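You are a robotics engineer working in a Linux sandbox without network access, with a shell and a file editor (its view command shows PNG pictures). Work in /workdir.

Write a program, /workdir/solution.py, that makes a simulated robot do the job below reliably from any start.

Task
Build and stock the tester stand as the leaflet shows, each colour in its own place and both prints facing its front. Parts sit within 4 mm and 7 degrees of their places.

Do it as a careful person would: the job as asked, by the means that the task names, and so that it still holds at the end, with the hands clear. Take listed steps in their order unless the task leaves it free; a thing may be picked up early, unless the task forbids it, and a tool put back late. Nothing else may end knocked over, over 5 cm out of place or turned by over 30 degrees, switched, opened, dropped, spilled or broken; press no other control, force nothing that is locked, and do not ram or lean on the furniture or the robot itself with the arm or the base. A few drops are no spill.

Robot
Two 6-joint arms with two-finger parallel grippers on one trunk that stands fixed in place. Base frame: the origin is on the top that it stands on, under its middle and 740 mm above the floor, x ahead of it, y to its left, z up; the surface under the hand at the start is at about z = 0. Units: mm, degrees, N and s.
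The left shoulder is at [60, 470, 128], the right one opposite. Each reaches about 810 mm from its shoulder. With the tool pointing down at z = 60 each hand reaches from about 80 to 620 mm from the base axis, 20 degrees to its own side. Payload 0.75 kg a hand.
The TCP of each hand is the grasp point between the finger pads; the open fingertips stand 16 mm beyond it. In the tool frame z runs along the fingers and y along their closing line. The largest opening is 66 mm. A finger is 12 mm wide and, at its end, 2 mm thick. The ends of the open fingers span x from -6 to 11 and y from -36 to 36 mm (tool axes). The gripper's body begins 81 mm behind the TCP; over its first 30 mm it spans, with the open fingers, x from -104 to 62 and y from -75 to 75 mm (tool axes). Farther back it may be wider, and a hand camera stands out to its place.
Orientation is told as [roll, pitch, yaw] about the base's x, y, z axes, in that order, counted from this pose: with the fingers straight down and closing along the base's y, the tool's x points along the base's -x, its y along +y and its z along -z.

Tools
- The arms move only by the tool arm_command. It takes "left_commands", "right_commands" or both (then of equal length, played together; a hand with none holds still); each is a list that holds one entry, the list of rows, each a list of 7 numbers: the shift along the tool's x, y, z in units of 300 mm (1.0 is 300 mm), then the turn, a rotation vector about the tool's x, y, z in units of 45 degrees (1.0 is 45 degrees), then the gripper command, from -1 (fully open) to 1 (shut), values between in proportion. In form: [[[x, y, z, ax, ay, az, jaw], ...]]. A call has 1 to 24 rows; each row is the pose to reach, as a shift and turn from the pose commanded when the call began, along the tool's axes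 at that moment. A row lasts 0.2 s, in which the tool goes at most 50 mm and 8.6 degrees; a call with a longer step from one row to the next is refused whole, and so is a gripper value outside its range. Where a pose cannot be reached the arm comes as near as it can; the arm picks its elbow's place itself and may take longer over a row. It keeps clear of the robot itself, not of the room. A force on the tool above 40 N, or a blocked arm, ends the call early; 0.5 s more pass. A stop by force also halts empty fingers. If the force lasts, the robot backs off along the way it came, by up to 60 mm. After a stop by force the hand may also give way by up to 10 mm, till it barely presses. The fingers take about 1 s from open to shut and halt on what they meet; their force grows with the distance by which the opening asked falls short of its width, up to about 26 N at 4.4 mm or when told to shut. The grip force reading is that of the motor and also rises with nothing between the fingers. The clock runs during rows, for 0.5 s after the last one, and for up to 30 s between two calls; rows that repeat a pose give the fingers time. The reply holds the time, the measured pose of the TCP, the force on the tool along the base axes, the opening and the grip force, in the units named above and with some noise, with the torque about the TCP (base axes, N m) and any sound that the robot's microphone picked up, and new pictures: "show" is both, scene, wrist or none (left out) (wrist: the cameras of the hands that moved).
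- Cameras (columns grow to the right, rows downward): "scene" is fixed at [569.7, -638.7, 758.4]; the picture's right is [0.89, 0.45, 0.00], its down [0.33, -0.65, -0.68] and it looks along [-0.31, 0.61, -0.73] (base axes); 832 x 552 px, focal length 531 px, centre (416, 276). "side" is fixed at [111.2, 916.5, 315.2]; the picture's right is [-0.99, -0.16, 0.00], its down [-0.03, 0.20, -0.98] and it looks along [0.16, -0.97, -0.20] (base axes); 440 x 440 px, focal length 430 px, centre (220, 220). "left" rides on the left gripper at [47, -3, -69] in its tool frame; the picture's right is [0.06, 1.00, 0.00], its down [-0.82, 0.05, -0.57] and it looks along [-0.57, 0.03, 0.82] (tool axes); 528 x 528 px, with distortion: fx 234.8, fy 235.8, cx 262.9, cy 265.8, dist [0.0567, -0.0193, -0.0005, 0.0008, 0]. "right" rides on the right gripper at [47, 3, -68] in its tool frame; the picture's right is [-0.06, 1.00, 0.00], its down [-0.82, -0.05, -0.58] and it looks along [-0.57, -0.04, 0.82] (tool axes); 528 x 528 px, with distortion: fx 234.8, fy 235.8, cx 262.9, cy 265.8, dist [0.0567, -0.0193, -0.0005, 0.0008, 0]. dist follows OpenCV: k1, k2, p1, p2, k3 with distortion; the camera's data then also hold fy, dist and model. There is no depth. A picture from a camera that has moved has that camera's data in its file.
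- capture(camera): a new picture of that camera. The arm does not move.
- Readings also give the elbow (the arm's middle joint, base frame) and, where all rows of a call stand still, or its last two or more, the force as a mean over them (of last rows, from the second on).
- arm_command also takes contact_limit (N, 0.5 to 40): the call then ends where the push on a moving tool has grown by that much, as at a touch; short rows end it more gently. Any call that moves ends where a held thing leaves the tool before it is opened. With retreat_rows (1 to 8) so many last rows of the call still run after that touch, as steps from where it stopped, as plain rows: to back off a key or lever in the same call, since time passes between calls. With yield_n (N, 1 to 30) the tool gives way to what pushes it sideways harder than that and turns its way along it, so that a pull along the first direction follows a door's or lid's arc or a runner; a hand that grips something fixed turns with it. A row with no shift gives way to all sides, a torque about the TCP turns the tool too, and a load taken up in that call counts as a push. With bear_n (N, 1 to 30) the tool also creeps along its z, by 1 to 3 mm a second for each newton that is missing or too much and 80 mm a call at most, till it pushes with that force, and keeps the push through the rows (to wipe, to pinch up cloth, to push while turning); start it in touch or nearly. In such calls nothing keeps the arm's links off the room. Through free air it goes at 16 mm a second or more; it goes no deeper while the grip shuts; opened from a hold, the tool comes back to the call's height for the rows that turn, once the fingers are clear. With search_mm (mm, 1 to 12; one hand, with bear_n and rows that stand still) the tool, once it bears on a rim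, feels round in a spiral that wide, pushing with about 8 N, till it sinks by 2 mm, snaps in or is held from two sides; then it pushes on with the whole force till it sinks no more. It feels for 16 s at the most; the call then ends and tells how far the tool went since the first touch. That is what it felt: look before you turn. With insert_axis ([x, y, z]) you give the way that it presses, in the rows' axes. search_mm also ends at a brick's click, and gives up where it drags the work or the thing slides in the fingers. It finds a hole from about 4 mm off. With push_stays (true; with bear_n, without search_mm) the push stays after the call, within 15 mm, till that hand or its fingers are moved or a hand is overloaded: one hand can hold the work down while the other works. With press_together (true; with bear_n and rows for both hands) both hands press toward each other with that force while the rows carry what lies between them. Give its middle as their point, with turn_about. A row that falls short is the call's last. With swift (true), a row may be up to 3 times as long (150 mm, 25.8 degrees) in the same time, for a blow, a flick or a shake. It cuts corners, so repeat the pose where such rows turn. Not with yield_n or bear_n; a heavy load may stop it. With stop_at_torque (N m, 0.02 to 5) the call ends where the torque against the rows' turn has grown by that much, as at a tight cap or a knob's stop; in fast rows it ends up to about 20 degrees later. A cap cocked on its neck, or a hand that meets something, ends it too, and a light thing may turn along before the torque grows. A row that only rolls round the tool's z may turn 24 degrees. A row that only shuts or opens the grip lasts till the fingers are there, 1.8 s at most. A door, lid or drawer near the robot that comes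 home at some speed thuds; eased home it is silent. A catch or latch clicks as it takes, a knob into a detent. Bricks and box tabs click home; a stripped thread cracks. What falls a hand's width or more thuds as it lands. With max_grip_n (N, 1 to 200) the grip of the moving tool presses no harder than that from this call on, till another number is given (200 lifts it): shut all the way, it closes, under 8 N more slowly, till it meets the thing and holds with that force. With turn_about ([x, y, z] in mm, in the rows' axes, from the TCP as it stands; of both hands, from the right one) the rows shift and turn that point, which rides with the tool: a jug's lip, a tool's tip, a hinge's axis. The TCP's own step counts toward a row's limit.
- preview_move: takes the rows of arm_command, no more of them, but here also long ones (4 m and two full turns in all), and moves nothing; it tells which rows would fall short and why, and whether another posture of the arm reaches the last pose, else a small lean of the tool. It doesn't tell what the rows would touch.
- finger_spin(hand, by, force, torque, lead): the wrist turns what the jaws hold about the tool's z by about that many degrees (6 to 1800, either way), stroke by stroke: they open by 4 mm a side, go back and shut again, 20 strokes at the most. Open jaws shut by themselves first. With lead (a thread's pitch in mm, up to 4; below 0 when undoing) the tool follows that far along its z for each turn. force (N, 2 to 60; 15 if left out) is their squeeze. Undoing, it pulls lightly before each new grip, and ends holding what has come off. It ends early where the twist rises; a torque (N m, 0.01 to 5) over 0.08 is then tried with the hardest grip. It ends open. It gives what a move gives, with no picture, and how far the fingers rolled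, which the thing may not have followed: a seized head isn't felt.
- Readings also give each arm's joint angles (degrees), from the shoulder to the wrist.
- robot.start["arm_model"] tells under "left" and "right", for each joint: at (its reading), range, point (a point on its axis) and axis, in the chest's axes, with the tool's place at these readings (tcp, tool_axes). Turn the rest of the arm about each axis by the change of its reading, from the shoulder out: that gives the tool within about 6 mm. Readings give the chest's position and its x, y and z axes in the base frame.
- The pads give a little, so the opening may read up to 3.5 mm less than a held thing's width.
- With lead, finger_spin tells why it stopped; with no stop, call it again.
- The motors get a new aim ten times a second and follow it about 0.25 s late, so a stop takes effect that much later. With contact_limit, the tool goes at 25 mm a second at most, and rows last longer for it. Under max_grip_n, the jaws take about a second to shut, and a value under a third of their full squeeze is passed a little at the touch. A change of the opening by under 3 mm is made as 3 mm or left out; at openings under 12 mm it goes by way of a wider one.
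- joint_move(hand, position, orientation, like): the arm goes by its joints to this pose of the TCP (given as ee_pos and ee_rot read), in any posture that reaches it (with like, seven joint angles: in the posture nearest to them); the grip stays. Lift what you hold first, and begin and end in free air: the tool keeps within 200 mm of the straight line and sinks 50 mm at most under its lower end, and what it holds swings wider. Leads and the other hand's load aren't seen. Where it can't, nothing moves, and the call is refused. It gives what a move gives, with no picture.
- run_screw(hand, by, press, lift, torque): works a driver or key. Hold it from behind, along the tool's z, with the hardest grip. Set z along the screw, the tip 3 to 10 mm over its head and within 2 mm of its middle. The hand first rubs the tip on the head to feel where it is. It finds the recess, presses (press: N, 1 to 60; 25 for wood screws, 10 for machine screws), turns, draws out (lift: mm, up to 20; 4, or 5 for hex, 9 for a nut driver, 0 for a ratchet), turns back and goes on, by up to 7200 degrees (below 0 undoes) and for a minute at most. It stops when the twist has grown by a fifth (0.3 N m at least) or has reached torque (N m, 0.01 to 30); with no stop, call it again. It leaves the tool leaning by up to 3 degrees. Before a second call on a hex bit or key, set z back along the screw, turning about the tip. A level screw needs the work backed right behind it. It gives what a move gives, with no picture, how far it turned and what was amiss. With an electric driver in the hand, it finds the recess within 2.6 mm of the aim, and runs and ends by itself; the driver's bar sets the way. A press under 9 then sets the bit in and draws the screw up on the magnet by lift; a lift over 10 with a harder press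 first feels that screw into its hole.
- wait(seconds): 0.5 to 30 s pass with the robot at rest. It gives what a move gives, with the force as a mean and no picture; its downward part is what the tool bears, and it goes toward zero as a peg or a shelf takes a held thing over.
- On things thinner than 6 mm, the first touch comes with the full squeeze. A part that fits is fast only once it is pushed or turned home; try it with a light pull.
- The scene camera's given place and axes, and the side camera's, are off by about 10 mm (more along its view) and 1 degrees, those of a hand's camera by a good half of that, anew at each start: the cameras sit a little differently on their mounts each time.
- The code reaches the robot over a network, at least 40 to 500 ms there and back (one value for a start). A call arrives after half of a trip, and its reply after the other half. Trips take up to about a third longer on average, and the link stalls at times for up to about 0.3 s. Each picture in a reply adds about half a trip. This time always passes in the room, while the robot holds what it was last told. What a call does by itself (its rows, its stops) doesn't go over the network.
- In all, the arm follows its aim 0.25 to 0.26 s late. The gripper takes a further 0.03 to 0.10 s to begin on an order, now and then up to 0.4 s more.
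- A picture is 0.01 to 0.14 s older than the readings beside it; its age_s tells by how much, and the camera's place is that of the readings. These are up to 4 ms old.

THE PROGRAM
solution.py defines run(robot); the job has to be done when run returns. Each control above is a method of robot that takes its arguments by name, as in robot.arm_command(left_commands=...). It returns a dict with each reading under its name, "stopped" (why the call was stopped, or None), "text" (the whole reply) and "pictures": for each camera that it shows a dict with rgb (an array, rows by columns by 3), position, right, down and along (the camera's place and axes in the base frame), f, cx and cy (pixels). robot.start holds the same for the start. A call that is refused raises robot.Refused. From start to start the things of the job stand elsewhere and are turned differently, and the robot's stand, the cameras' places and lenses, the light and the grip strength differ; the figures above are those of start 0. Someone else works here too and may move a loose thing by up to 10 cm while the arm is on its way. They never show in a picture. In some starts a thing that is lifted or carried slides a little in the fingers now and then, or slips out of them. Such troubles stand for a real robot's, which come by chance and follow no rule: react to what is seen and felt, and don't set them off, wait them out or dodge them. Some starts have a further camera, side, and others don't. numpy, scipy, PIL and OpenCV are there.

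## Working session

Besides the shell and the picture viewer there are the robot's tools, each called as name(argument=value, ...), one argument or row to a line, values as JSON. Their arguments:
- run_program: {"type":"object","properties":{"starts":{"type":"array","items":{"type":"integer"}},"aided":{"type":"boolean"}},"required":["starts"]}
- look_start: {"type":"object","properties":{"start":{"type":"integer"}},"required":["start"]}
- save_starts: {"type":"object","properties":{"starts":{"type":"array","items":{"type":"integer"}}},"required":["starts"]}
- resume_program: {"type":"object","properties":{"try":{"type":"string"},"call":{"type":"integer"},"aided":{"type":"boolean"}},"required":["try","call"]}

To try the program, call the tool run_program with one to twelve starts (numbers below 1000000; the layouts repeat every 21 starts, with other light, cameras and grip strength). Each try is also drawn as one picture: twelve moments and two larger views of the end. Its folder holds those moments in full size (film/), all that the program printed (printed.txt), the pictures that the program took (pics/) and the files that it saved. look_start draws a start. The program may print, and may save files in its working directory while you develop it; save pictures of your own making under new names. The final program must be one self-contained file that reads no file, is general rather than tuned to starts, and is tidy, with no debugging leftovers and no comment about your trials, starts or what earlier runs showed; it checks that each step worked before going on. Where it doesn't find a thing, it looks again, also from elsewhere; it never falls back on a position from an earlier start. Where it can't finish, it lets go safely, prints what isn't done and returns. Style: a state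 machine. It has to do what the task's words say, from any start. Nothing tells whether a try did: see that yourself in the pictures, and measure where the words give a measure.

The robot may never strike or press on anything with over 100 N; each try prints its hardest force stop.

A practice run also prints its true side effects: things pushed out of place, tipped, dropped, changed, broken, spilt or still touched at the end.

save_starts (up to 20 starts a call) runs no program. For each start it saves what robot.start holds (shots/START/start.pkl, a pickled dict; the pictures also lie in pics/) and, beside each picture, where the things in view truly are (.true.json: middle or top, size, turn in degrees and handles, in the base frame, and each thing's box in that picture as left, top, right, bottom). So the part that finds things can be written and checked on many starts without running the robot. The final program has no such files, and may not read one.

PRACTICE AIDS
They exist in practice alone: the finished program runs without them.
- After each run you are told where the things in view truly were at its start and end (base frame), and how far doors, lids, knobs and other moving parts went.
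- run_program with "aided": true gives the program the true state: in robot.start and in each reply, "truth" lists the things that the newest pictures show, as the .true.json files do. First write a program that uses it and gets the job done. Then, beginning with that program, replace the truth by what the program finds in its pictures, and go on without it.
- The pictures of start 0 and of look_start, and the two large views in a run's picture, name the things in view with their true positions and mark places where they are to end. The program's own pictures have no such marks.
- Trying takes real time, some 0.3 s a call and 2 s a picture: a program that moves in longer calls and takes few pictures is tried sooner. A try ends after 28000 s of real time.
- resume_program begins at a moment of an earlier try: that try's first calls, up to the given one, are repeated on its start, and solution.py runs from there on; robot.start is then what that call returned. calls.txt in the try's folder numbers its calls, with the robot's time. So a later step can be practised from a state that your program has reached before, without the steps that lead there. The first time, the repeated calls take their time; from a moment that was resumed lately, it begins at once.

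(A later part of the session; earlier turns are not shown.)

```bash
cd /workdir && cat dev/src/30_arm.py dev/src/40_view.py
```

```text
# ---------------------------------------------------------------- one arm

class Arm:
    """Moves one soft arm. Poses are true ones: the calibration stands between them and the readings."""

    OPEN = 66.0
    FRICTION = np.array([0.15, 0.70, 0.25, 0.12, 0.22, 0.15]) * DEG
    # The calibration: joint offsets, joint sag under load, the camera's mount and the arm's stand.
    CALIBRATION_SPREAD = np.r_[np.array([1.5, 2, 2, 3, 3, 3]) * DEG, np.full(4, DEG),
                               0.4, 0.3, 0.6, np.full(3, 0.4 * DEG), 2.0, 2.0, 2.0, np.full(2, 0.3 * DEG)]

    def __init__(self, robot, name):
        self.robot, self.name = robot, name
        start = robot.start
        self.chain = Chain(start["arm_model"][name], np.round(start["chest position"]))
        self.calibration = np.zeros(len(self.CALIBRATION_SPREAD))
        self.rough_mount = inv(self._read_pose(start)) @ camera_pose(start["pictures"][name])
        self.read(start)
        self.aim = self.q.copy()
        self.bias = np.zeros(6)
        self.opening = self.OPEN
        self.held = self.grip = None

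    def _read_pose(self, reply):
        rotation = Rotation.from_euler("xyz", reply[self.name + "_ee_rot"], degrees=True).as_matrix()
        return pose(rotation @ TOOL_DOWN, reply[self.name + "_ee_pos"])

    def read(self, reply):
        """Takes over a reply's readings; the joint angles are refined with the finer tool pose."""
        q = self.chain.angles(reply[self.name + "_joint angles"])
        tool, told = self.chain.forward(q), self._read_pose(reply)
        error = np.r_[told[:3, 3] - tool[:3, 3], untwist(told @ inv(tool))[3:]]
        weights = 1 / np.array([0.15] * 3 + [0.04 * DEG] * 3)
        system = np.vstack([self.chain.jacobian(q, tool[:3, 3]) * weights[:, None], np.eye(6) / (0.04 * DEG)])
        self.q = q + np.linalg.lstsq(system, np.r_[error * weights, np.zeros(6)], rcond=None)[0]
        self.reply = reply
        self.gap = reply[self.name + "_finger_gap"]
        self.force = np.array(reply[self.name + "_contact_force"])

    def joint_errors(self, q, calibration=None):
        calibration = self.calibration if calibration is None else calibration
        return calibration[:6] + np.r_[0, calibration[6:10], 0] * self.chain.load(q)

    def mount(self, calibration=None):
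        calibration = self.calibration if calibration is None else calibration
        return twist(calibration[10:16]) @ self.rough_mount

    def stand(self, calibration=None):
        calibration = self.calibration if calibration is None else calibration
        return shift(*self.chain.shoulder) @ twist(np.r_[calibration[16:], 0]) @ shift(*-self.chain.shoulder)

    def tool(self, q=None, calibration=None):
        q = self.q if q is None else q
        return self.stand(calibration) @ self.chain.forward(q + self.joint_errors(q, calibration))

    def joints(self, tool):
        """The readings at which the tool truly has these poses."""
        true = self.chain.inverse(inv(self.stand()) @ tool)
        return true - self.joint_errors(true - self.joint_errors(true))

    def reaches(self, tool):
        true = self.chain.inverse(inv(self.stand()) @ tool)
        return self.chain.workable(true) & self.chain.workable(true - self.joint_errors(true))

    def play(self, aims, **options):
        """Sends one row for each set of joint aims. Returns why the arm was stopped, or None."""
        jaw = float(np.clip(1 - 2 * self.opening / self.OPEN, -1, 1))
        for first in range(0, len(aims), 24):
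            part = np.array(aims[first:first + 24])
            steps = untwist(inv(self.chain.forward(self.aim)) @ self.chain.forward(part))
            rows = [(step / np.repeat([300, 45 * DEG], 3)).tolist() + [jaw] for step in steps]
            reply = self.robot.arm_command(**{self.name + "_commands": [rows]}, **options)
            self.read(reply)
            self.aim = part[-1]
            if reply["stopped"]:
                self.aim = self.q.copy()
                return reply["stopped"]
        return None

    def take_control(self):
        """Tells the arm its present pose outright, so that the aims of later rows are known exactly."""
        tool = self.chain.forward(self.q)
        orientation = Rotation.from_matrix(tool[:3, :3] @ TOOL_DOWN).as_euler("xyz", degrees=True)
        self.aim = self.q.copy()
        self.read(self.robot.joint_move(hand=self.name, position=tool[:3, 3].tolist(), orientation=orientation.tolist()))

    def _rows_between(self, start, end, speed):
        """Joint aims from start to end, no farther apart than a row allows."""
        poses = self.chain.forward(np.linspace(start, end, 9))
        steps = untwist(inv(poses[:-1]) @ poses[1:])
        count = 8 * max(norm(steps[:, :3]).max() / speed, norm(steps[:, 3:]).max() / (7.5 * DEG))
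        return list(np.linspace(start, end, int(count) + 2)[1:])

    def follow(self, path, speed=35.0, rest=3, **options):
        """Runs through joint waypoints, leading each joint by its friction."""
        aims, last, heading = [self.aim], self.q, np.zeros(6)
        for waypoint in path:
            heading = np.where(abs(waypoint - last) > 0.05 * DEG, np.sign(waypoint - last), heading)
            aims += self._rows_between(aims[-1], waypoint + self.bias + heading * self.FRICTION, speed)
            last = waypoint
        return self.play(aims[1:] + aims[-1:] * rest, **options)

    def glide(self, goal, step=7.0, **options):
        """Takes the tool along the straight line to this pose."""
        start = self.tool()
        way = untwist(inv(start) @ goal)
        shares = np.linspace(0, 1, int(max(norm(way[:3]) / step, norm(way[3:]) / (3 * DEG))) + 2)[1:]
        return self.follow(self.joints(np.array([start @ twist(share * way) for share in shares])), **options)

    def learn_bias(self, before, rate=0.7):
        """After a move in free air, learns how far the aims lead the joints apart from the friction."""
        travel = self.q - before
        lead = self.aim - self.q
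        moved_joints = abs(travel) > 0.12 * DEG
        self.bias += moved_joints * rate * (lead - np.sign(travel) * self.FRICTION - self.bias)
        self.bias = np.clip(self.bias, lead - 1.3 * self.FRICTION, lead + 1.3 * self.FRICTION)

    def error(self, goal, point):
        """How far a point of the tool frame, and the tool's turn, are from the goal."""
        tool = self.tool()
        return np.r_[apply(goal, point) - apply(tool, point), untwist(goal @ inv(tool))[3:]]

    def settle(self, goal, point=(0, 0, 0), across=0.5, height=1.5, angle=0.5, rounds=12):
        """Nudges the joints till the point and the tool's turn are within the tolerances of the goal."""
        tolerance = np.array([across, across, height] + [angle * DEG] * 3)
        for _ in range(rounds):
            error = self.error(goal, point) / tolerance
            if max(norm(error[:2]), abs(error[2]), norm(error[3:])) < 1:
                return True
            system = self.chain.jacobian(self.q + self.joint_errors(self.q), apply(self.tool(), point))
            step = sparse_step(system / tolerance[:, None], error, self.FRICTION)
            lead = self.aim - self.q - self.bias
            pushing = np.sign(step) * np.maximum(self.FRICTION, lead * np.sign(step))
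            resting = np.clip(lead, -0.6 * self.FRICTION, 0.6 * self.FRICTION)
            before = self.q
            aim = self.q + self.bias + np.where(step == 0, resting, step + pushing)
            if self.play(self._rows_between(self.aim, aim, 15.0) + [aim]):
                raise Setback("the %s arm met something" % self.name)
            self.learn_bias(before)
        return False

    def relax(self):
        """Stops pushing against whatever the hand touches."""
        aim = self.q + self.bias
        self.play(self._rows_between(self.aim, aim, 15.0))

    def raised_by_shoulder(self, q, point, height):
        """The joint readings after the shoulder alone has raised a point of the tool frame."""
        return q + np.eye(6)[1] * height / self.chain.jacobian(q, apply(self.chain.forward(q), point))[2, 1]

    def set_opening(self, opening, rows=5):
        self.opening = opening
        self.play([self.aim] * rows)

    def look(self):
        """Lets the arm come to rest and takes a picture with its camera."""
        self.play([self.aim] * 3, show="wrist")
        return View(self.reply["pictures"][self.name], self)


def sparse_step(system, error, effort):
    """The joint step that best removes the error while it moves as few sticky joints as it can."""
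    best, least = None, np.inf
    for chosen in itertools.product((False, True), repeat=6):
        chosen = np.array(chosen)
        if chosen.any():
            step = np.zeros(6)
            step[chosen] = np.linalg.lstsq(system[:, chosen], error, rcond=None)[0]
            scatter = (system[:, chosen] * (0.2 * effort[chosen] + 0.02 * DEG)) ** 2
            cost = ((system @ step - error) ** 2).sum() + 0.3 * scatter.sum()
            if cost < least:
                best, least = step, cost
    return best


# ---------------------------------------------------------------- pictures

# One finger in the tool frame, its y counted from the pad: the corners of its blade and of its root.
FINGER_PIECES = (np.array([(8.9, -0.4, 14), (8.9, 2.3, 14), (-1.4, 0, 15.1), (-25, 6.2, -49), (-24, 7, -57),
                           (-18.7, 7.7, -60), (19.5, 5.9, -39.5), (20, 27.5, -43)]),
                 np.array([(26, 5.2, -45), (26, 45, -45), (28, 5.2, -55), (21, 6, -61), (21, 45, -61),
                           (-18.7, 7.7, -60), (-18.7, 7.7, -81), (-18.7, 45, -81)]))


TINT_AXES = np.array([[1 / 3, 1, 0], [1 / 3, -1, -1], [1 / 3, 0, 1]])


def camera_pose(picture):
    left, _, right = np.linalg.svd(np.array([picture["right"], picture["down"], picture["along"]]).T)
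    return pose(left @ right, picture["position"])


class View:
    """A hand camera's picture with the readings that belong to it."""

    def __init__(self, picture, arm):
        self.arm, self.q, self.gap = arm, arm.q, arm.gap
        self.image = cv2.GaussianBlur(picture["rgb"].astype(np.float32), (0, 0), 0.8)
        self.focal = np.array([picture["f"], picture.get("fy", picture["f"])])
        self.centre = np.array([picture["cx"], picture["cy"]])
        self.distortion = picture.get("dist", np.zeros(5))
        self.mask_fingers()

    @property
    def camera(self):
        return self.arm.tool(self.q) @ self.arm.mount()

    def mask_fingers(self, margin=3):
        mask = np.zeros(self.image.shape[:2], np.uint8)
        for side, corners in itertools.product((-1, 1), FINGER_PIECES):
            points = np.linspace(corners[:, None], corners[None], 7).reshape(-1, 3)
            points = apply(inv(self.arm.mount()), (points + [0, self.gap / 2, 0]) * [1, side, 1])
            cv2.fillConvexPoly(mask, cv2.convexHull(self.project(points, 6).round().astype(np.int32)), 1)
        self.usable = 1 - cv2.dilate(mask, np.ones((2 * margin + 1,) * 2, np.uint8))

    def project(self, points, widest=2.6):
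        """Pixels of points in the camera's frame."""
        flat = points[..., :2] / np.maximum(points[..., 2:], 1e-3)
        flat = flat * np.minimum(1, widest / (norm(flat)[..., None] + 1e-9))
        x, y = flat[..., 0], flat[..., 1]
        k1, k2, p1, p2, k3 = self.distortion
        r = np.minimum(x * x + y * y, 2.8)
        gain = 1 + r * (k1 + r * (k2 + r * k3))
        bent = np.stack([x * gain + 2 * p1 * x * y + p2 * (r + 2 * x * x),
                         y * gain + p1 * (r + 2 * y * y) + 2 * p2 * x * y], -1)
        return bent * self.focal + self.centre

    def sample(self, pixels):
        """The colours at these pixels, and whether they are in the picture and clear of the fingers."""
        flat = pixels.reshape(-1, 2).astype(np.float32)
        grid = np.concatenate([flat, np.zeros((-len(flat) % 256, 2), np.float32)]).reshape(-1, 256, 2)
        colours = cv2.remap(self.image, grid, None, cv2.INTER_LINEAR, borderMode=cv2.BORDER_REPLICATE)
        valid = cv2.remap(self.usable, grid, None, cv2.INTER_NEAREST)
        return (colours.reshape(-1, 3)[:len(flat)].reshape(pixels.shape[:-1] + (3,)),
                valid.reshape(-1)[:len(flat)].reshape(pixels.shape[:-1]) > 0)

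    def colours_at(self, points, camera=None):
        """The colours at points of the base frame."""
        return self.sample(self.project(apply(inv(self.camera if camera is None else camera), points)))

    def table(self):
        """The colour of the wooden top in this picture."""
        colours, valid = self.colours_at(ground_grid((0, 560), (-520, 420), 0, 8))
        red, green, blue = np.moveaxis(colours + 1, -1, 0)
        wooden = valid & (red > 1.05 * green) & (green > 1.15 * blue) & (red < 1.6 * green) & (green > 40)
        return np.median(colours[wooden], 0) if wooden.sum() > 20 else np.array([160.0, 128.0, 90.0])

    def tints_at(self, points, occluders=()):
        """Lightness, redness and blueness against the table at these points, and which of them are in sight."""
        camera = self.camera
        colours, valid = self.colours_at(points, camera)
        for solid in occluders:
            valid &= ~solid.hides(camera[:3, 3], points, 2.0)
        return np.log((colours + 4) / (self.table + 4)) @ TINT_AXES, valid


# ---------------------------------------------------------------- edge models
# An edge sample is a row: point, tangent, the way into the surface, colour contrast, weight.

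WHITE, RED, BLUISH = (0.0, 0.2, 0.8), (0.7, -0.7, 0.0), (-0.8, 0.0, 0.8)
DARK, BRIGHT, ANY = (-0.4, -0.4, -0.2), (0.2, 0.4, 0.4), (0.0, 0.0, 0.0)


def line_edge(start, end, inward, contrast, weight=1.0, step=4.0, margin=2.0):
    start, end = np.array(start, float), np.array(end, float)
    length = norm(end - start)
    tangent = (end - start) / length
    margin = min(margin, length / 3)
    along = np.linspace(margin, length - margin, max(3, int(length / step)))[:, None]
    return np.hstack([start + along * tangent, np.tile(np.r_[tangent, inward, contrast, weight], (len(along), 1))])


def rim_edges(x, y, width, depth, z, contrast, weight=1.0, is_hole=True, step=4.0):
    """The rim of a level rectangle."""
    corners = [(-1, -1), (1, -1), (1, 1), (-1, 1)]
    points = [(x + a * width / 2, y + b * depth / 2, z) for a, b in corners]
    outward = np.array([(0, -1, 0), (1, 0, 0), (0, 1, 0), (-1, 0, 0)]) * (1 if is_hole else -1)
    return np.vstack([line_edge(points[i], points[(i + 1) % 4], outward[i], contrast, weight, step) for i in range(4)])


def circle_edges(x, y, radius, z, contrast, weight=1.0, is_hole=True, count=32):
    angles = np.arange(count) * 2 * np.pi / count
    radial = np.stack([np.cos(angles), np.sin(angles), 0 * angles], 1)
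    return np.hstack([[x, y, z] + radius * radial, np.cross(UP, radial), radial * (1 if is_hole else -1),
                      np.tile(np.r_[contrast, weight], (count, 1))])


def box_edges(solid, eye, contrast, bevel=0.0, creases=0.0, step=4.0, is_glossy=False):
    """The outline of a box as the eye sees it, and with a weight of their own the edges inside it.

    A glossy face mirrors the room when it is seen aslant, so its outline counts less then.
    """
    local, half, edges = solid.local(eye), solid.half - bevel, []
    for axis in range(3):
        first, second = (axis + 1) % 3, (axis + 2) % 3
        for a, b in itertools.product((-1, 1), repeat=2):
            normals = np.eye(3)[[first, second]] * [[a], [b]]
            middle, along = normals.sum(0) * half, np.eye(3)[axis]
            facing = normals @ (local - middle) / norm(local - middle)
            if facing.max() <= 0 or (facing.min() > 0 and not creases):
                continue
            if facing.min() > 0:
                outward = normals.sum(0) / np.sqrt(2)
                style = (-normals[facing.argmin()], ANY, creases)
            else:
                outward = np.cross(along, local - middle)
                outward *= np.sign(outward @ normals.sum(0)) / norm(outward)
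                style = (-outward, contrast, np.clip(2.5 * facing.max(), 0.3, 1) if is_glossy else 1.0)
            middle = middle + bevel * outward
            edges.append(line_edge(middle - along * half[axis], middle + along * half[axis], *style, step=step))
    return placed_edges(np.vstack(edges), solid.place)


def placed_edges(edges, place):
    result = edges.copy()
    result[:, :3] = apply(place, edges[:, :3])
    for column in (3, 6):
        result[:, column:column + 3] = edges[:, column:column + 3] @ place[:3, :3].T
    return result


def wall_slant(edges, eye):
    """For rim edges: how far the wall under them is turned toward the eye, as a tangent."""
    sight = eye - edges[:, :3]
    return -(sight * edges[:, 6:9]).sum(1) / sight[:, 2]


class Match:
    """A model's pose that fits a picture, how sure it is, the share of its edges that were found and how clearly."""

    def __init__(self, place, covariance, support=0.0, count=0, clarity=0.0):
        self.place, self.covariance, self.support, self.count, self.clarity = place, covariance, support, count, clarity


def project_edges(view, relative, edges):
    """Where the edge samples lie in the picture, their normals there, and the pixels to a mm along them."""
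    pixels = view.project(apply(relative, edges[:, :3]))
    along = view.project(apply(relative, edges[:, :3] + edges[:, 3:6] * 0.5)) - pixels
    inward = view.project(apply(relative, edges[:, :3] + edges[:, 6:9] * 0.5)) - pixels
    normals = along[:, ::-1] * [-1, 1] / (norm(along)[:, None] + 1e-9)
    return pixels, normals * np.where((normals * inward).sum(1) < 0, -1, 1)[:, None], 2 * norm(along)


def edge_strength(steps, contrast):
    """How much colour steps look like the expected contrast; without one, any step counts."""
    return np.where(contrast.any(-1), (steps * contrast).sum(-1), norm(steps) * 0.6)


def search_edges(view, pixels, normals, contrast, reach):
    """The offset and the strength of the best edge along each normal, and whether it was in view."""
    stride = 0.5 if reach < 8 else 1.0
    offsets = np.arange(-reach - 1.5, reach + 1.51, stride)
    colours, valid = view.sample(pixels[:, None] + offsets[:, None] * normals[:, None])
    strength = edge_strength(colours[:, 2:] - colours[:, :-2], contrast[:, None]) / (2 * stride)
    strength = np.where(valid[:, 2:] & valid[:, :-2], strength, 0)
    offsets = offsets[2:-2]
    before, middle, after = strength[:, :-2], strength[:, 1:-1], strength[:, 2:]
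    peaks = (middle >= before) & (middle > after) & (middle > 0) & valid[:, :-4] & valid[:, 4:]
    best = np.argmax(peaks * np.sqrt(abs(middle)) * np.exp(-0.5 * (offsets / reach) ** 2), 1)
    a, b, c, is_peak = (values[np.arange(len(best)), best] for values in (before, middle, after, peaks))
    fine = np.clip((a - c) / (2 * (a - 2 * b + c) - 1e-9), -1, 1)
    centre = len(offsets) // 2 + 2
    return offsets[best] + fine * stride, b * is_peak, valid[:, centre - 3:centre + 4].all(1)


def visible_edges(model, camera, place, occluders):
    edges = model(apply(inv(place), camera[:3, 3]))
    points = apply(place, edges[:, :3])
    hidden = apply(inv(camera), points)[:, 2] < 15
    for solid in occluders:
        hidden |= solid.hides(camera[:3, 3], points, 2.0)
    return edges[~hidden]


def edge_scores(view, edges, shifts, span):
    """How well edges in the base frame show in the view under each of the shifts, from 0 to 1."""
    to_camera = inv(view.camera)
    normals = project_edges(view, to_camera, edges)[1]
    pixels = view.project(apply(to_camera, edges[:, :3] + shifts[:, None]))
    (inside, inside_valid), (outside, outside_valid) = (view.sample(pixels + way * normals) for way in (span, -span))
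    strength, weights = edge_strength(inside - outside, edges[:, 9:12]), edges[:, 12] * (inside_valid & outside_valid)
    return (weights * strength / (abs(strength) + 12)).sum(1) / np.maximum(weights.sum(1), 0.6 * edges[:, 12].sum())


def match_edges(view, camera, model, guess, covariance, reaches=(6, 4, 3, 2, 2), occluders=(), start=None):
    """Fits the model's pose to the edges in the view; the covariance, in the model's frame, holds it to the guess."""
    place = guess if start is None else start
    prior, to_camera = inv(covariance), inv(camera)
    for reach in reaches:
        edges = visible_edges(model, camera, place, occluders)
        if len(edges) < 6:
            return Match(place, covariance)
        pixels, normals, scale = project_edges(view, to_camera @ place, edges)
        offsets, strength, in_view = search_edges(view, pixels, normals, edges[:, 9:12], reach)
        targets = pixels + offsets[:, None] * normals
        worth = edges[:, 12] * in_view * np.clip(scale, 0.3, 3)
        trust = worth * np.clip((strength - 1.2) / 3, 0, 1) / 0.8 ** 2
        for _ in range(4):
            relative = to_camera @ place
            points = apply(relative, edges[:, :3])
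            pixels = view.project(points)
            pulls = np.stack([((view.project(points + 0.01 * axis) - pixels) * normals).sum(1) / 0.01
                              for axis in relative[:3, :3].T], 1)
            system = np.hstack([pulls, np.cross(edges[:, :3], pulls)])
            misses = ((targets - pixels) * normals).sum(1)
            weights = trust / (1 + (misses / max(0.5, reach / 5)) ** 2) / max(1, reach / 4)
            information = prior + system.T @ (system * weights[:, None])
            pull = system.T @ (weights * misses) - prior @ untwist(inv(guess) @ place)
            place = place @ twist(np.linalg.solve(information, pull))
    shares = worth / max(worth.sum(), 1e-9)
    return Match(place, inv(information), shares @ ((strength > 2) & (abs(misses) < 1.2)), int(in_view.sum()),
                 shares @ (strength / (strength + 3) * np.exp(-0.5 * misses ** 2)))


def finger_edges(gap):
    lines = (((8.8, -0.45, 14), (-1.4, 0, 15.1), (0, 0, -1), 1.5), ((-1.4, 0, 15.1), (-22.4, 5.8, -42), (1, 0, 0), 2),
             ((8.9, 2.3, 13.9), (16.5, 19.6, -25), (-1, -1, 0), 2))
    return np.vstack([line_edge(*(np.array([start, end, inward]) + np.outer([1, 1, 0], [0, gap / 2, 0])) * [1, side, 1],
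                                DARK, step=step) for side in (-1, 1) for start, end, inward, step in lines])


def find_mount(view):
    """Where the camera truly sits on the hand, from the outline of the fingers; None if they do not show well."""
    view.usable[:] = 1
    edges, tool = finger_edges(view.gap), inv(view.arm.rough_mount)
    normals = project_edges(view, tool, edges)[1]
    shifts = np.stack(np.meshgrid(np.arange(-16, 17, 1.5), np.arange(-16, 17, 1.5), np.arange(-28, 29, 2)), -1).reshape(-1, 3)
    pixels = view.project(apply(tool, edges[::3, :3]) + shifts[:, None])
    outside, inside = (np.log(view.sample(pixels + way * normals[::3])[0].sum(-1) + 30) for way in (-4, 4))
    start = shift(*shifts[np.clip(outside - inside, -0.3, 0.6).mean(1).argmax()]) @ tool
    match = match_edges(view, np.eye(4), lambda eye: edges, tool, moved(spread((6, 6, 12), 0.6), inv(tool)),
                        (10, 7, 5, 3, 2, 2), start=start)
    return inv(match.place) if match.support > 0.75 else None
```

```bash
cd /workdir && cat dev/src/45_room.py dev/src/50_parts.py dev/src/60_find.py
```

```text
# ---------------------------------------------------------------- keeping clear

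FINGER_SECTIONS = np.array([(-81, -25, 24, 4, 34), (-50, -27, 28, 5, 33), (-42, -23, 26, 5.8, 30),
                            (-25, -16, 16.5, 4, 19.6), (15, -1.5, 9, 0, 2.3)])
HAND_BODY = (block(50, 150, -100, -80), block(40, 22, -92, -66, 44), block(54, 44, -135, -83, -78),
             block(70, 40, -135, -100, -20), block(76, 76, -215, -135))
PINCH = np.array([3.7, 0.0, 12.0])


def with_room(points, room):
    return np.column_stack([points, np.broadcast_to(room, len(points))])


@functools.cache
def hand_skin(opening):
    """Points on the hand in the tool frame, each with the room that it needs around it."""
    rings = []
    for z in (15, 11, 7, 2, -4, -11, -18, -26, -34, -43, -53, -66):
        x0, x1, y0, y1 = (np.interp(z, FINGER_SECTIONS[:, 0], column) for column in FINGER_SECTIONS.T[1:])
        ring = np.array([(x, y + opening / 2, z) for x in np.linspace(x0, x1, 4) for y in (y0, y1)])
        rings += [with_room(ring * [1, side, 1], 0.8 + 0.07 * (15 - z)) for side in (-1, 1)]
    return np.vstack(rings + [with_room(solid.surface(22), 8) for solid in HAND_BODY])


def link(start, end, radius):
    along = (end - start) / norm(end - start)
    across = np.cross(UP, along) / norm(np.cross(UP, along))
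    return Solid(pose(np.column_stack([along, across, np.cross(along, across)]), (start + end) / 2),
                 (norm(end - start) / 2 + radius, radius, radius))


def arm_solids(arm):
    _, (_, shoulder, elbow, wrist, _, _), tool = arm.chain.frames(arm.q + arm.joint_errors(arm.q))
    hand = [block(60, 150, -81, -35), block(30, 100, -35, 16), *HAND_BODY]
    return [link(shoulder, elbow + UP, 50), link(elbow, wrist, 45)] + [solid.at(tool) for solid in hand]


def clearance(poses, skin, solids, enough=25.0):
    """For each pose, by how much the skin's points clear the table and the solids."""
    points = np.einsum("nij,pj->npi", poses[:, :3, :3], skin[:, :3]) + poses[:, None, :3, 3]
    return points_clearance(points, skin[:, 3], solids, enough)


def points_clearance(points, room, solids, enough=25.0):
    result = np.minimum((points[..., 2] - room).min(1), enough)
    low, high = (points - room[:, None]).min(1) - enough, (points + room[:, None]).max(1) + enough
    for solid in solids:
        centre, extent = solid.place[:3, 3], abs(solid.place[:3, :3]) @ solid.half
        near = ((centre + extent > low) & (centre - extent < high)).all(1) & (result > -enough)
        if near.any():
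            result[near] = np.minimum(result[near], (solid.distance(points[near]) - room).min(1))
    return result


def arm_clearance(arm, q, skin, solids):
    """For each set of joint readings, by how much the whole arm clears the table and the solids."""
    _, origins, tools = arm.chain.frames(q + arm.joint_errors(q))
    forearm = np.swapaxes(np.linspace(origins[:, 2], origins[:, 4], 7), 0, 1)
    return np.minimum(clearance(arm.stand() @ tools, skin, solids), points_clearance(forearm, np.full(7, 50.0), solids))


def plan_path(arm, goal, skin, solids, wanted):
    """Joint waypoints to the goal that keep clear: straight on, or by way of raised and drawn-in postures."""
    levers = np.array([700, 700, 500, 250, 250, 130])
    ends = np.array([arm.q, goal])
    room = np.minimum(arm_clearance(arm, ends, skin, solids) - 1.5, wanted)

    def is_clear(start, end):
        samples = np.linspace(start, end, int(abs(end - start) @ levers / 20) + 3)
        needed = np.minimum((room + 0.06 * (abs(samples[:, None] - ends) @ levers)).min(1), wanted)
        return all((arm_clearance(arm, samples[part], skin, solids) >= needed[part]).all()
                   for part in (slice(2, None, 5), slice(None)) if len(samples[part]))

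    def detours(end):
        tool = arm.tool(end)
        inward = (arm.chain.shoulder - tool[:3, 3]) * [1, 1, 0]
        inward /= norm(inward)
        steps = np.array(list(itertools.product((0, 30, 70, 130, 200), (0, 30, 90, 170), (0, -50, 50))))[1:]
        tools = np.array([shift(*step @ [UP, inward, np.cross(UP, inward)]) @ tool for step in steps])
        q = arm.joints(tools)
        usable = arm.reaches(tools) & (abs(q - end).max(1) < 80 * DEG)
        return [(0, end)] + [(abs(step) @ [1, 1, 2], via) for step, via in zip(steps[usable], q[usable]) if is_clear(end, via)]

    if is_clear(*ends):
        return [goal]
    pairs = sorted(itertools.product(detours(arm.q), detours(goal)), key=lambda pair: pair[0][0] + pair[1][0])
    for (_, first), (_, second) in pairs[1:60] + pairs[60::len(pairs) // 150 + 1]:
        if is_clear(first, second):
            return [first, second, goal]
    return None


def attitudes(yaws, tilts, leans=(0,)):
    """Tool orientations: turned about the vertical, tilted about the closing line, leant across it."""
    return np.array([turn(z=yaw) @ pose(TOOL_DOWN) @ turn(y=tilt) @ turn(x=lean)
                     for yaw in yaws for tilt in tilts for lean in leans])


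def viewpoints(arm, target, distances, orientations):
    """Tool poses from which the camera has the target in the middle of what the fingers leave free."""
    sight = np.array([-0.12, 0, 0.99])
    return np.concatenate([shift(*target) @ orientations @ shift(*-(arm.mount()[:3, 3] + distance * sight))
                           for distance in distances])


def informative(arm, tools, count):
    """The joint readings, among these tool poses, that tell most about the arm's errors."""
    q = arm.joints(tools)
    systems = []
    for angles, tool, load in zip(q, tools, arm.chain.load(q)):
        jacobian = arm.chain.jacobian(angles, apply(tool, (0, 0, 120))) / np.repeat([0.4, 0.2 * DEG], 3)[:, None]
        systems.append(np.hstack([jacobian, (jacobian * load)[:, 1:5], np.eye(6)[:, [0, 1, 5]] * [2.5, 2.5, 300]]))
    gains = np.swapaxes(systems, 1, 2) @ systems
    known = np.diag(1 / np.r_[Arm.CALIBRATION_SPREAD[:10], 50, 50, 1] ** 2)
    chosen = []
    for _ in range(count):
        chosen.append(np.linalg.slogdet(known + gains)[1].argmax())
        known = known + gains[chosen[-1]]
        gains[abs(q - q[chosen[-1]]).max(1) < 22 * DEG] = 0
    return q[chosen]


# ---------------------------------------------------------------- the kit
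# Plinth frame: origin under its middle, x along the lipstick row, -y toward its front.
# Every part has its origin in the middle of its underside and the plinth's axes when it is in its place.

PLINTH_TOP = 22.0
ROW_Y, HEADER_Y, STRIP_Y, POT_Y, PANEL_X = 18.0, 64.0, -68.0, -38.0, 104.0
LIPSTICK_X, POT_X = np.arange(6) * 31 - 77.5, np.array([-68.0, 0, 68])
SLOT_FLOOR, STRIP_FLOOR, DECK_LEVEL, LIPSTICK_FLOOR, POT_FLOOR = 6.0, 12.0, 62.0, 17.0, 16.0
PLINTH_BLOCK = block(232, 154, 0, PLINTH_TOP)

PLINTH_RIM = rim_edges(0, 0, 232, 154, PLINTH_TOP, WHITE, is_hole=False)
PLINTH_SLOTS = np.vstack([rim_edges(0, y, 171, 4.6, PLINTH_TOP - 1.3, WHITE) for y in (HEADER_Y, STRIP_Y)]
                         + [rim_edges(x, ROW_Y, 6.6, 56.8, PLINTH_TOP - 1.3, WHITE) for x in (-PANEL_X, PANEL_X)])
PLINTH_POCKETS = np.vstack([rim_edges(x, ROW_Y, 21.8, 21.8, PLINTH_TOP - 1.3, WHITE, 0.3) for x in LIPSTICK_X]
                           + [circle_edges(x, POT_Y, 20.8, PLINTH_TOP - 1.3, WHITE, 0.3) for x in POT_X])
DECK_HOLES = np.vstack([rim_edges(x, 0, 20.2, 20.2, 4.7, RED, 0.6) for x in LIPSTICK_X]
                       + [rim_edges(x, 0, 7.2, 21.2, 4.7, RED, 0.6) for x in (-PANEL_X, PANEL_X)])

# Rack frame: origin under its middle, x from the side panels toward the header card.
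RACK_BLOCK = block(220, 195, 0, 16)
RACK_PLACES = {"first side panel": planar(-70.5, -40, -90, 4), "second side panel": planar(-70.5, 40, -90, 4),
               "front strip": planar(19.5, 0, -90, 4), "header card": planar(94.5, 0, -90, 4)}
REST_SOLIDS = [block(136, 12, -14, 0), block(12, 80, -14, 0, -62), block(12, 80, -14, 0, 62)]

# Leaflet frame: origin at the middle of its foot, x away from the reader.
LEAFLET_SOLIDS = [block(50, 424, 0, 326, 23).at(turn(y=35)), block(130, 424, 0, 100, 135)]
LEAFLET_PAGE = shift(z=2.5) @ turn(y=35) @ turn(z=-90) @ turn(x=90)
PLAN_ON_PAGE = shift(131.5, 46.5) @ np.diag([0.4635, 0.4635, 1, 1])


def level_outline(solid, eye, contrast):
    edges = box_edges(solid, eye, contrast)
    return edges[edges[:, 5] == 0]


def plinth_outline(eye):
    return level_outline(PLINTH_BLOCK, eye, (-0.5, 0, 0.8))


def plinth_edges(eye):
    rim = PLINTH_RIM.copy()
    rim[wall_slant(rim, eye) > 0, 12] = 0.3
    holes = np.vstack([PLINTH_SLOTS, PLINTH_POCKETS])
    slant = wall_slant(holes, eye)
    return np.vstack([rim, holes[(slant > -0.9) & (slant < np.where(holes[:, 12] < 1, 0.25, 0.7))]])


def rack_edges(eye):
    return level_outline(RACK_BLOCK, eye, BLUISH)


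def leaflet_edges(eye):
    """The lower right corner of the leaflet with the red bar of its view from above."""
    corner = [line_edge((40, 0, 0), (210, 0, 0), (0, 1, 0), WHITE), line_edge((210, 0, 0), (210, 110, 0), (-1, 0, 0), WHITE)]
    bar = rim_edges(131.5, 55, 107, 26.5, 0, RED, is_hole=False)
    return placed_edges(np.vstack(corner + [bar]), LEAFLET_PAGE)


class Kind:
    """What all parts of one sort have in common."""

    solids, symmetries = (), (0,)
    width, margin, slack = 0.0, 6.0, 4.0
    depth, lift = PLINTH_TOP - SLOT_FLOOR, 24.0

    def __init__(self):
        grips = [(shift(*point) @ attitudes([azimuth], [tilt])[0] @ shift(*-PINCH), cost + tilt_cost(tilt))
                 for point, azimuth, tilts, cost in self.pinches() for tilt in tilts]
        self.grips, self.grip_costs = (np.array(column) for column in zip(*grips))
        self.turned_grips = np.array([abs((turn(z=angle) @ self.grips)[:, None] - self.grips).sum((2, 3)).argmin(1)
                                      for angle in self.symmetries])
        self.skin = with_room(np.vstack([solid.surface(14) for solid in self.solids]), 2.0)

    def pinches(self):
        """Where the part may be pinched: the point, the azimuth of the tool, its tilts and a cost."""
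        raise NotImplementedError

    def edges(self, eye, colour):
        raise NotImplementedError


def tilt_cost(tilt):
    """Small tilts are best, and those that turn the camera toward the part's side."""
    return (abs(tilt + 5) / 20) ** 2 * (2 if tilt > 0 else 1)


TB, LB, LW, LH, LV, LC = 1.0, 1.8, 18.6, 73.8, .5, 1
class Panel(Kind):
    solids, symmetries = (block(6, 56, 0, 56), block(6, 20, 56, 68)), (0, 180)
    width = 6.0

    def pinches(self):
        return [((0, 0, 40), azimuth, range(-50, 41, 10), 0) for azimuth in (90, -90)]

    def edges(self, eye, colour):
        body = box_edges(self.solids[0], eye, DARK, bevel=0.4, creases=0.8, step=2.5, is_glossy=True)
        tab = box_edges(self.solids[1], eye, DARK, bevel=TB, creases=0.3, step=2.5, is_glossy=True)
        body = body[~self.solids[1].hides(eye, body[:, :3], 0.8)]
        tab = tab[(tab[:, 2] > 58) & ((tab[:, 2] > 66) | ~self.solids[0].hides(eye, 3 * tab[:, :3] - 2 * eye, 0.8))]
        tab[self.solids[0].hides(eye, 3 * tab[:, :3] - 2 * eye), 9:13] = (*ANY, 0.3)
        edges = np.vstack([body, tab])
        edges[abs(edges[:, 3]) > 0.9, 12] *= 2.5
        return edges


class Deck(Kind):
    solids, symmetries = (block(232, 56, 0, 6),), (0, 180)
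    width, margin, slack = 56.0, 5.0, 5.0
    depth = 12.0

    def pinches(self):
        return [((x, 0, -5), azimuth, range(-40, 31, 10), abs(x) / 8) for azimuth in (0, 180) for x in (0, -18, 18, -36, 36)]

    def edges(self, eye, colour):
        holes = DECK_HOLES.copy()
        slant = wall_slant(holes, eye)
        holes[slant > 0, 2] = 1.3
        return np.vstack([box_edges(self.solids[0], eye, RED, bevel=0.6), holes[abs(slant) < 0.9]])


class Lipstick(Kind):
    solids, symmetries = (block(19, 19, 0, 74),), (0, 90, 180, 270)
    width, margin, slack = 19.0, 5.0, 2.0
    depth = DECK_LEVEL + 6 - LIPSTICK_FLOOR

    def pinches(self):
        return [((0, 0, z), azimuth, (-60, -50, -40, -30, -20, -10, 0, 15, 30, 45), cost)
                for azimuth in (0, 90, 180, 270) for z, cost in ((59, 0), (63, 3))]

    def edges(self, eye, colour):
        edges = box_edges(block(LW, LW, 0, LH), eye, ANY, bevel=LB, creases=LC, step=2)
        edges[edges[:, 5] != 0, 12] *= LV
        edges[(edges[:, 2] < 17) & (edges[:, 12] > 0.4), 9:12] = DARK
        edges[(edges[:, 2] < 2) & (edges[:, 5] == 0), 12] = 0.4
        band = rim_edges(0, 0, 19, 19, 18, DARK, 1.5, step=2)
        band = band[(band[:, 6:9] * (eye - band[:, :3])).sum(1) > 0.1 * norm(eye)]
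        band[:, 6:9] = -UP
        return np.vstack([edges, band])


class Pot(Kind):
    solids, symmetries = (block(40, 40, 0, 28, is_round=True),), range(0, 360, 15)
    width, margin, slack = 40.0, 5.0, 2.5
    depth = PLINTH_TOP - POT_FLOOR
    CONTRASTS = dict(green=(-0.8, 0.7, 0), yellow=(0.35, 0.4, -0.85), blue=(-0.7, 0, 0.7))

    def pinches(self):
        return [((0, 0, 15), azimuth, range(-50, 31, 10), 0) for azimuth in range(0, 360, 15)]

    def edges(self, eye, colour):
        top, lower = (circle_edges(0, 0, radius, z, self.CONTRASTS[colour], is_hole=False, count=60)
                      for radius, z in ((19.7, 27.3), (19.9, 15.7)))
        return np.where(wall_slant(top, eye)[:, None] > 0, lower, top)


class Card(Kind):
    """A white board whose print is on its -y face."""

    width = 4.0

    def __init__(self, height, bite, floor):
        self.height, self.bite, self.depth = height, bite, PLINTH_TOP - floor
        self.solids = (block(170, 4, 0, height),)
        super().__init__()

    def pinches(self):
        return [((x, 0, self.height - self.bite), azimuth, range(-50, 41, 10), abs(x) / 25)
                for azimuth in (0, 180) for x in (0, -34, 34, -60, 60)]

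    def edges(self, eye, colour):
        edges = box_edges(self.solids[0], eye, BRIGHT, creases=1.0)
        is_crease = ~edges[:, 9:12].any(1)
        on_print = (edges[:, 1] < 0) & (abs(edges[:, 4]) < 0.5) & (eye[1] < -2)
        edges[on_print, 6:9] = (self.solids[0].place[:3, 3] - edges[on_print, :3]) * [1, 0, 1] * (1 - abs(edges[on_print, 3:6]))
        edges[on_print, 6:9] /= norm(edges[on_print, 6:9])[:, None]
        edges[on_print, 9:12] = RED
        return edges[on_print | ~is_crease]


PANEL, DECK, LIPSTICK, POT, HEADER, STRIP = Panel(), Deck(), Lipstick(), Pot(), Card(135, 20, SLOT_FLOOR), Card(36, 14, STRIP_FLOOR)
RACK_KINDS = dict(zip(RACK_PLACES, (PANEL, PANEL, STRIP, HEADER)))


class Part:
    """One part of the kit: where it is, and where it belongs in the plinth's frame."""

    def __init__(self, name, kind, place, colour=None):
        self.name, self.kind, self.place, self.colour = name, kind, place, colour
        self.seat = None

    def solids(self):
        return [solid.at(self.place) for solid in self.kind.solids]

    def edges(self, eye):
        return self.kind.edges(eye, self.colour)

# ---------------------------------------------------------------- finding things

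def best_placements(evidence, grid, inside, yaws, count):
    """Slides a shape over a map of evidence for and against it; `inside` weighs points of the shape's frame."""
    cell = grid[0, 1, 0] - grid[0, 0, 0]
    reach = int(160 / cell) * cell
    around = ground_grid((-reach, reach + 1), (-reach, reach + 1), 0, cell)
    scores = np.array([cv2.filter2D(evidence.astype(np.float32), -1, inside(apply(turn(z=-yaw), around)).astype(np.float32),
                                    borderType=cv2.BORDER_CONSTANT) for yaw in yaws])
    found = []
    for _ in range(count):
        k, row, column = np.unravel_index(scores.argmax(), scores.shape)
        found.append(planar(*grid[row, column, :2], yaws[k]))
        near = abs((yaws - yaws[k] + 90) % 180 - 90) < 25
        scores[near[:, None, None] & (norm(grid - grid[row, column]) < 35)] = -np.inf
    return found


def rectangle(width, depth, border):
    def inside(points):
        excess = np.maximum(abs(points[..., 0]) - width / 2, abs(points[..., 1]) - depth / 2)
        return np.where(excess < 0, 1.0, np.where(excess < border, -1.0, 0.0))
    return inside


def leeway(camera, place, mm, degrees, slack):
    """The covariance of a thing that stands on the table, seen by a camera whose own pose is a little off."""
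    return spread((mm, mm, 0.01), (0.01, 0.01, degrees)) + moved(spread(*slack), inv(place) @ camera)


def find_plinth(view, occluders=()):
    """Searches the whole view for the plinth, though the hand may be tilted well off its reading."""
    grid = ground_grid((20, 560), (-280, 320), PLINTH_TOP, 4)
    wrist = apply(view.arm.tool(view.q), (0, 0, -view.arm.chain.hand))
    for roll, pitch in sorted(itertools.product((0, -5, 5, -10, 10), repeat=2), key=norm)[:13]:
        camera = shift(*wrist) @ turn(roll, pitch) @ shift(*-wrist) @ view.camera
        colours, valid = view.colours_at(grid, camera)
        ratio = (colours + 2) / view.table
        evidence = np.clip(np.minimum(np.log(ratio[..., 2] / ratio[..., 0]) - 0.25, ratio[..., 1] - 0.7) * 8, -1, 1) * valid
        matches = []
        for guess in best_placements(evidence, grid, rectangle(232, 154, 20), np.arange(0, 180, 5), 2):
            covariance = leeway(camera, guess, 15, 6, (10, 5))
            rough = match_edges(view, camera, plinth_outline, guess, covariance, (30, 20, 14, 9, 6), occluders).place
            for flip in (turn(), turn(z=180)):
                matches.append(match_edges(view, camera, plinth_edges, guess @ flip, moved(covariance, flip),
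                                           (10, 7, 5, 3, 2, 2), occluders, start=rough @ flip))
        best = max(matches, key=lambda match: match.support * min(match.count, 250))
        if best.support > 0.88 and best.count > 150:
            best.place = view.camera @ inv(camera) @ best.place
            return best
    return None


def find_in_hand(view, arm, slides, pivots=(0,)):
    """How the held part sits in the hand; it may have slid down by these lengths and pivoted between the pads."""
    part, mount = arm.held, arm.mount()
    best, merit = None, -np.inf
    for slide, pivot in itertools.product(slides, pivots):
        grip = shift(z=slide) @ arm.grip @ shift(*PINCH) @ turn(y=pivot) @ shift(*-PINCH)
        covariance = (moved(spread((0.7, 0.15, 0.7), (0.5, 0.5 if len(pivots) == 1 else 2, 0.4)), grip @ shift(*PINCH))
                      + moved(spread(0.15, 0.1), grip @ mount) + spread((0, 0, 1), 0))
        match = match_edges(view, mount, part.edges, inv(grip), covariance, (4, 3, 2))
        if match.clarity - 0.004 * (abs(slide) + abs(pivot)) > merit:
            best, merit = match, match.clarity - 0.004 * (abs(slide) + abs(pivot))
    return best


def calibrate(arms, sightings, plinth):
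    """Finds the arms' joint errors, their cameras' mounts and the plinth's place from views of the plinth.

    A sighting is a view, the plinth's pose in its camera's frame and the covariance of that pose.
    Returns the plinth's place and how badly each sighting fits, in standard deviations.
    """
    size = len(Arm.CALIBRATION_SPREAD)
    groups = []
    for index, arm in enumerate(arms):
        own = [k for k, sighting in enumerate(sightings) if sighting[0].arm is arm]
        if own:
            seen = np.array([sightings[k][1] for k in own])
            noise = [sightings[k][2] + moved(spread(0.25, 0.05), inv(sightings[k][1])) for k in own]
            groups.append((index, own, np.array([sightings[k][0].q for k in own]), seen, inv(np.linalg.cholesky(noise))))

    def misses(unknowns):
        result = np.zeros((len(sightings), 6))
        for index, own, q, seen, whiten in groups:
            calibration = unknowns[index * size:(index + 1) * size] * Arm.CALIBRATION_SPREAD
            cameras = arms[index].tool(q, calibration) @ arms[index].mount(calibration)
            result[own] = (whiten @ untwist(inv(cameras @ seen) @ planar(*unknowns[-3:]))[..., None])[..., 0]
        return result

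    def residuals(unknowns):
        result = misses(unknowns)
        return np.r_[(result / (1 + (result ** 2).mean(1, keepdims=True) / 4) ** 0.25).ravel(), unknowns[:-3]]

    first = np.r_[np.concatenate([arm.calibration / Arm.CALIBRATION_SPREAD for arm in arms]), plinth[:2, 3], yaw_of(plinth)]
    unknowns = least_squares(residuals, first, method="lm").x
    for index, arm in enumerate(arms):
        arm.calibration = unknowns[index * size:(index + 1) * size] * Arm.CALIBRATION_SPREAD
    return planar(*unknowns[-3:]), norm(misses(unknowns)) / np.sqrt(6)
```

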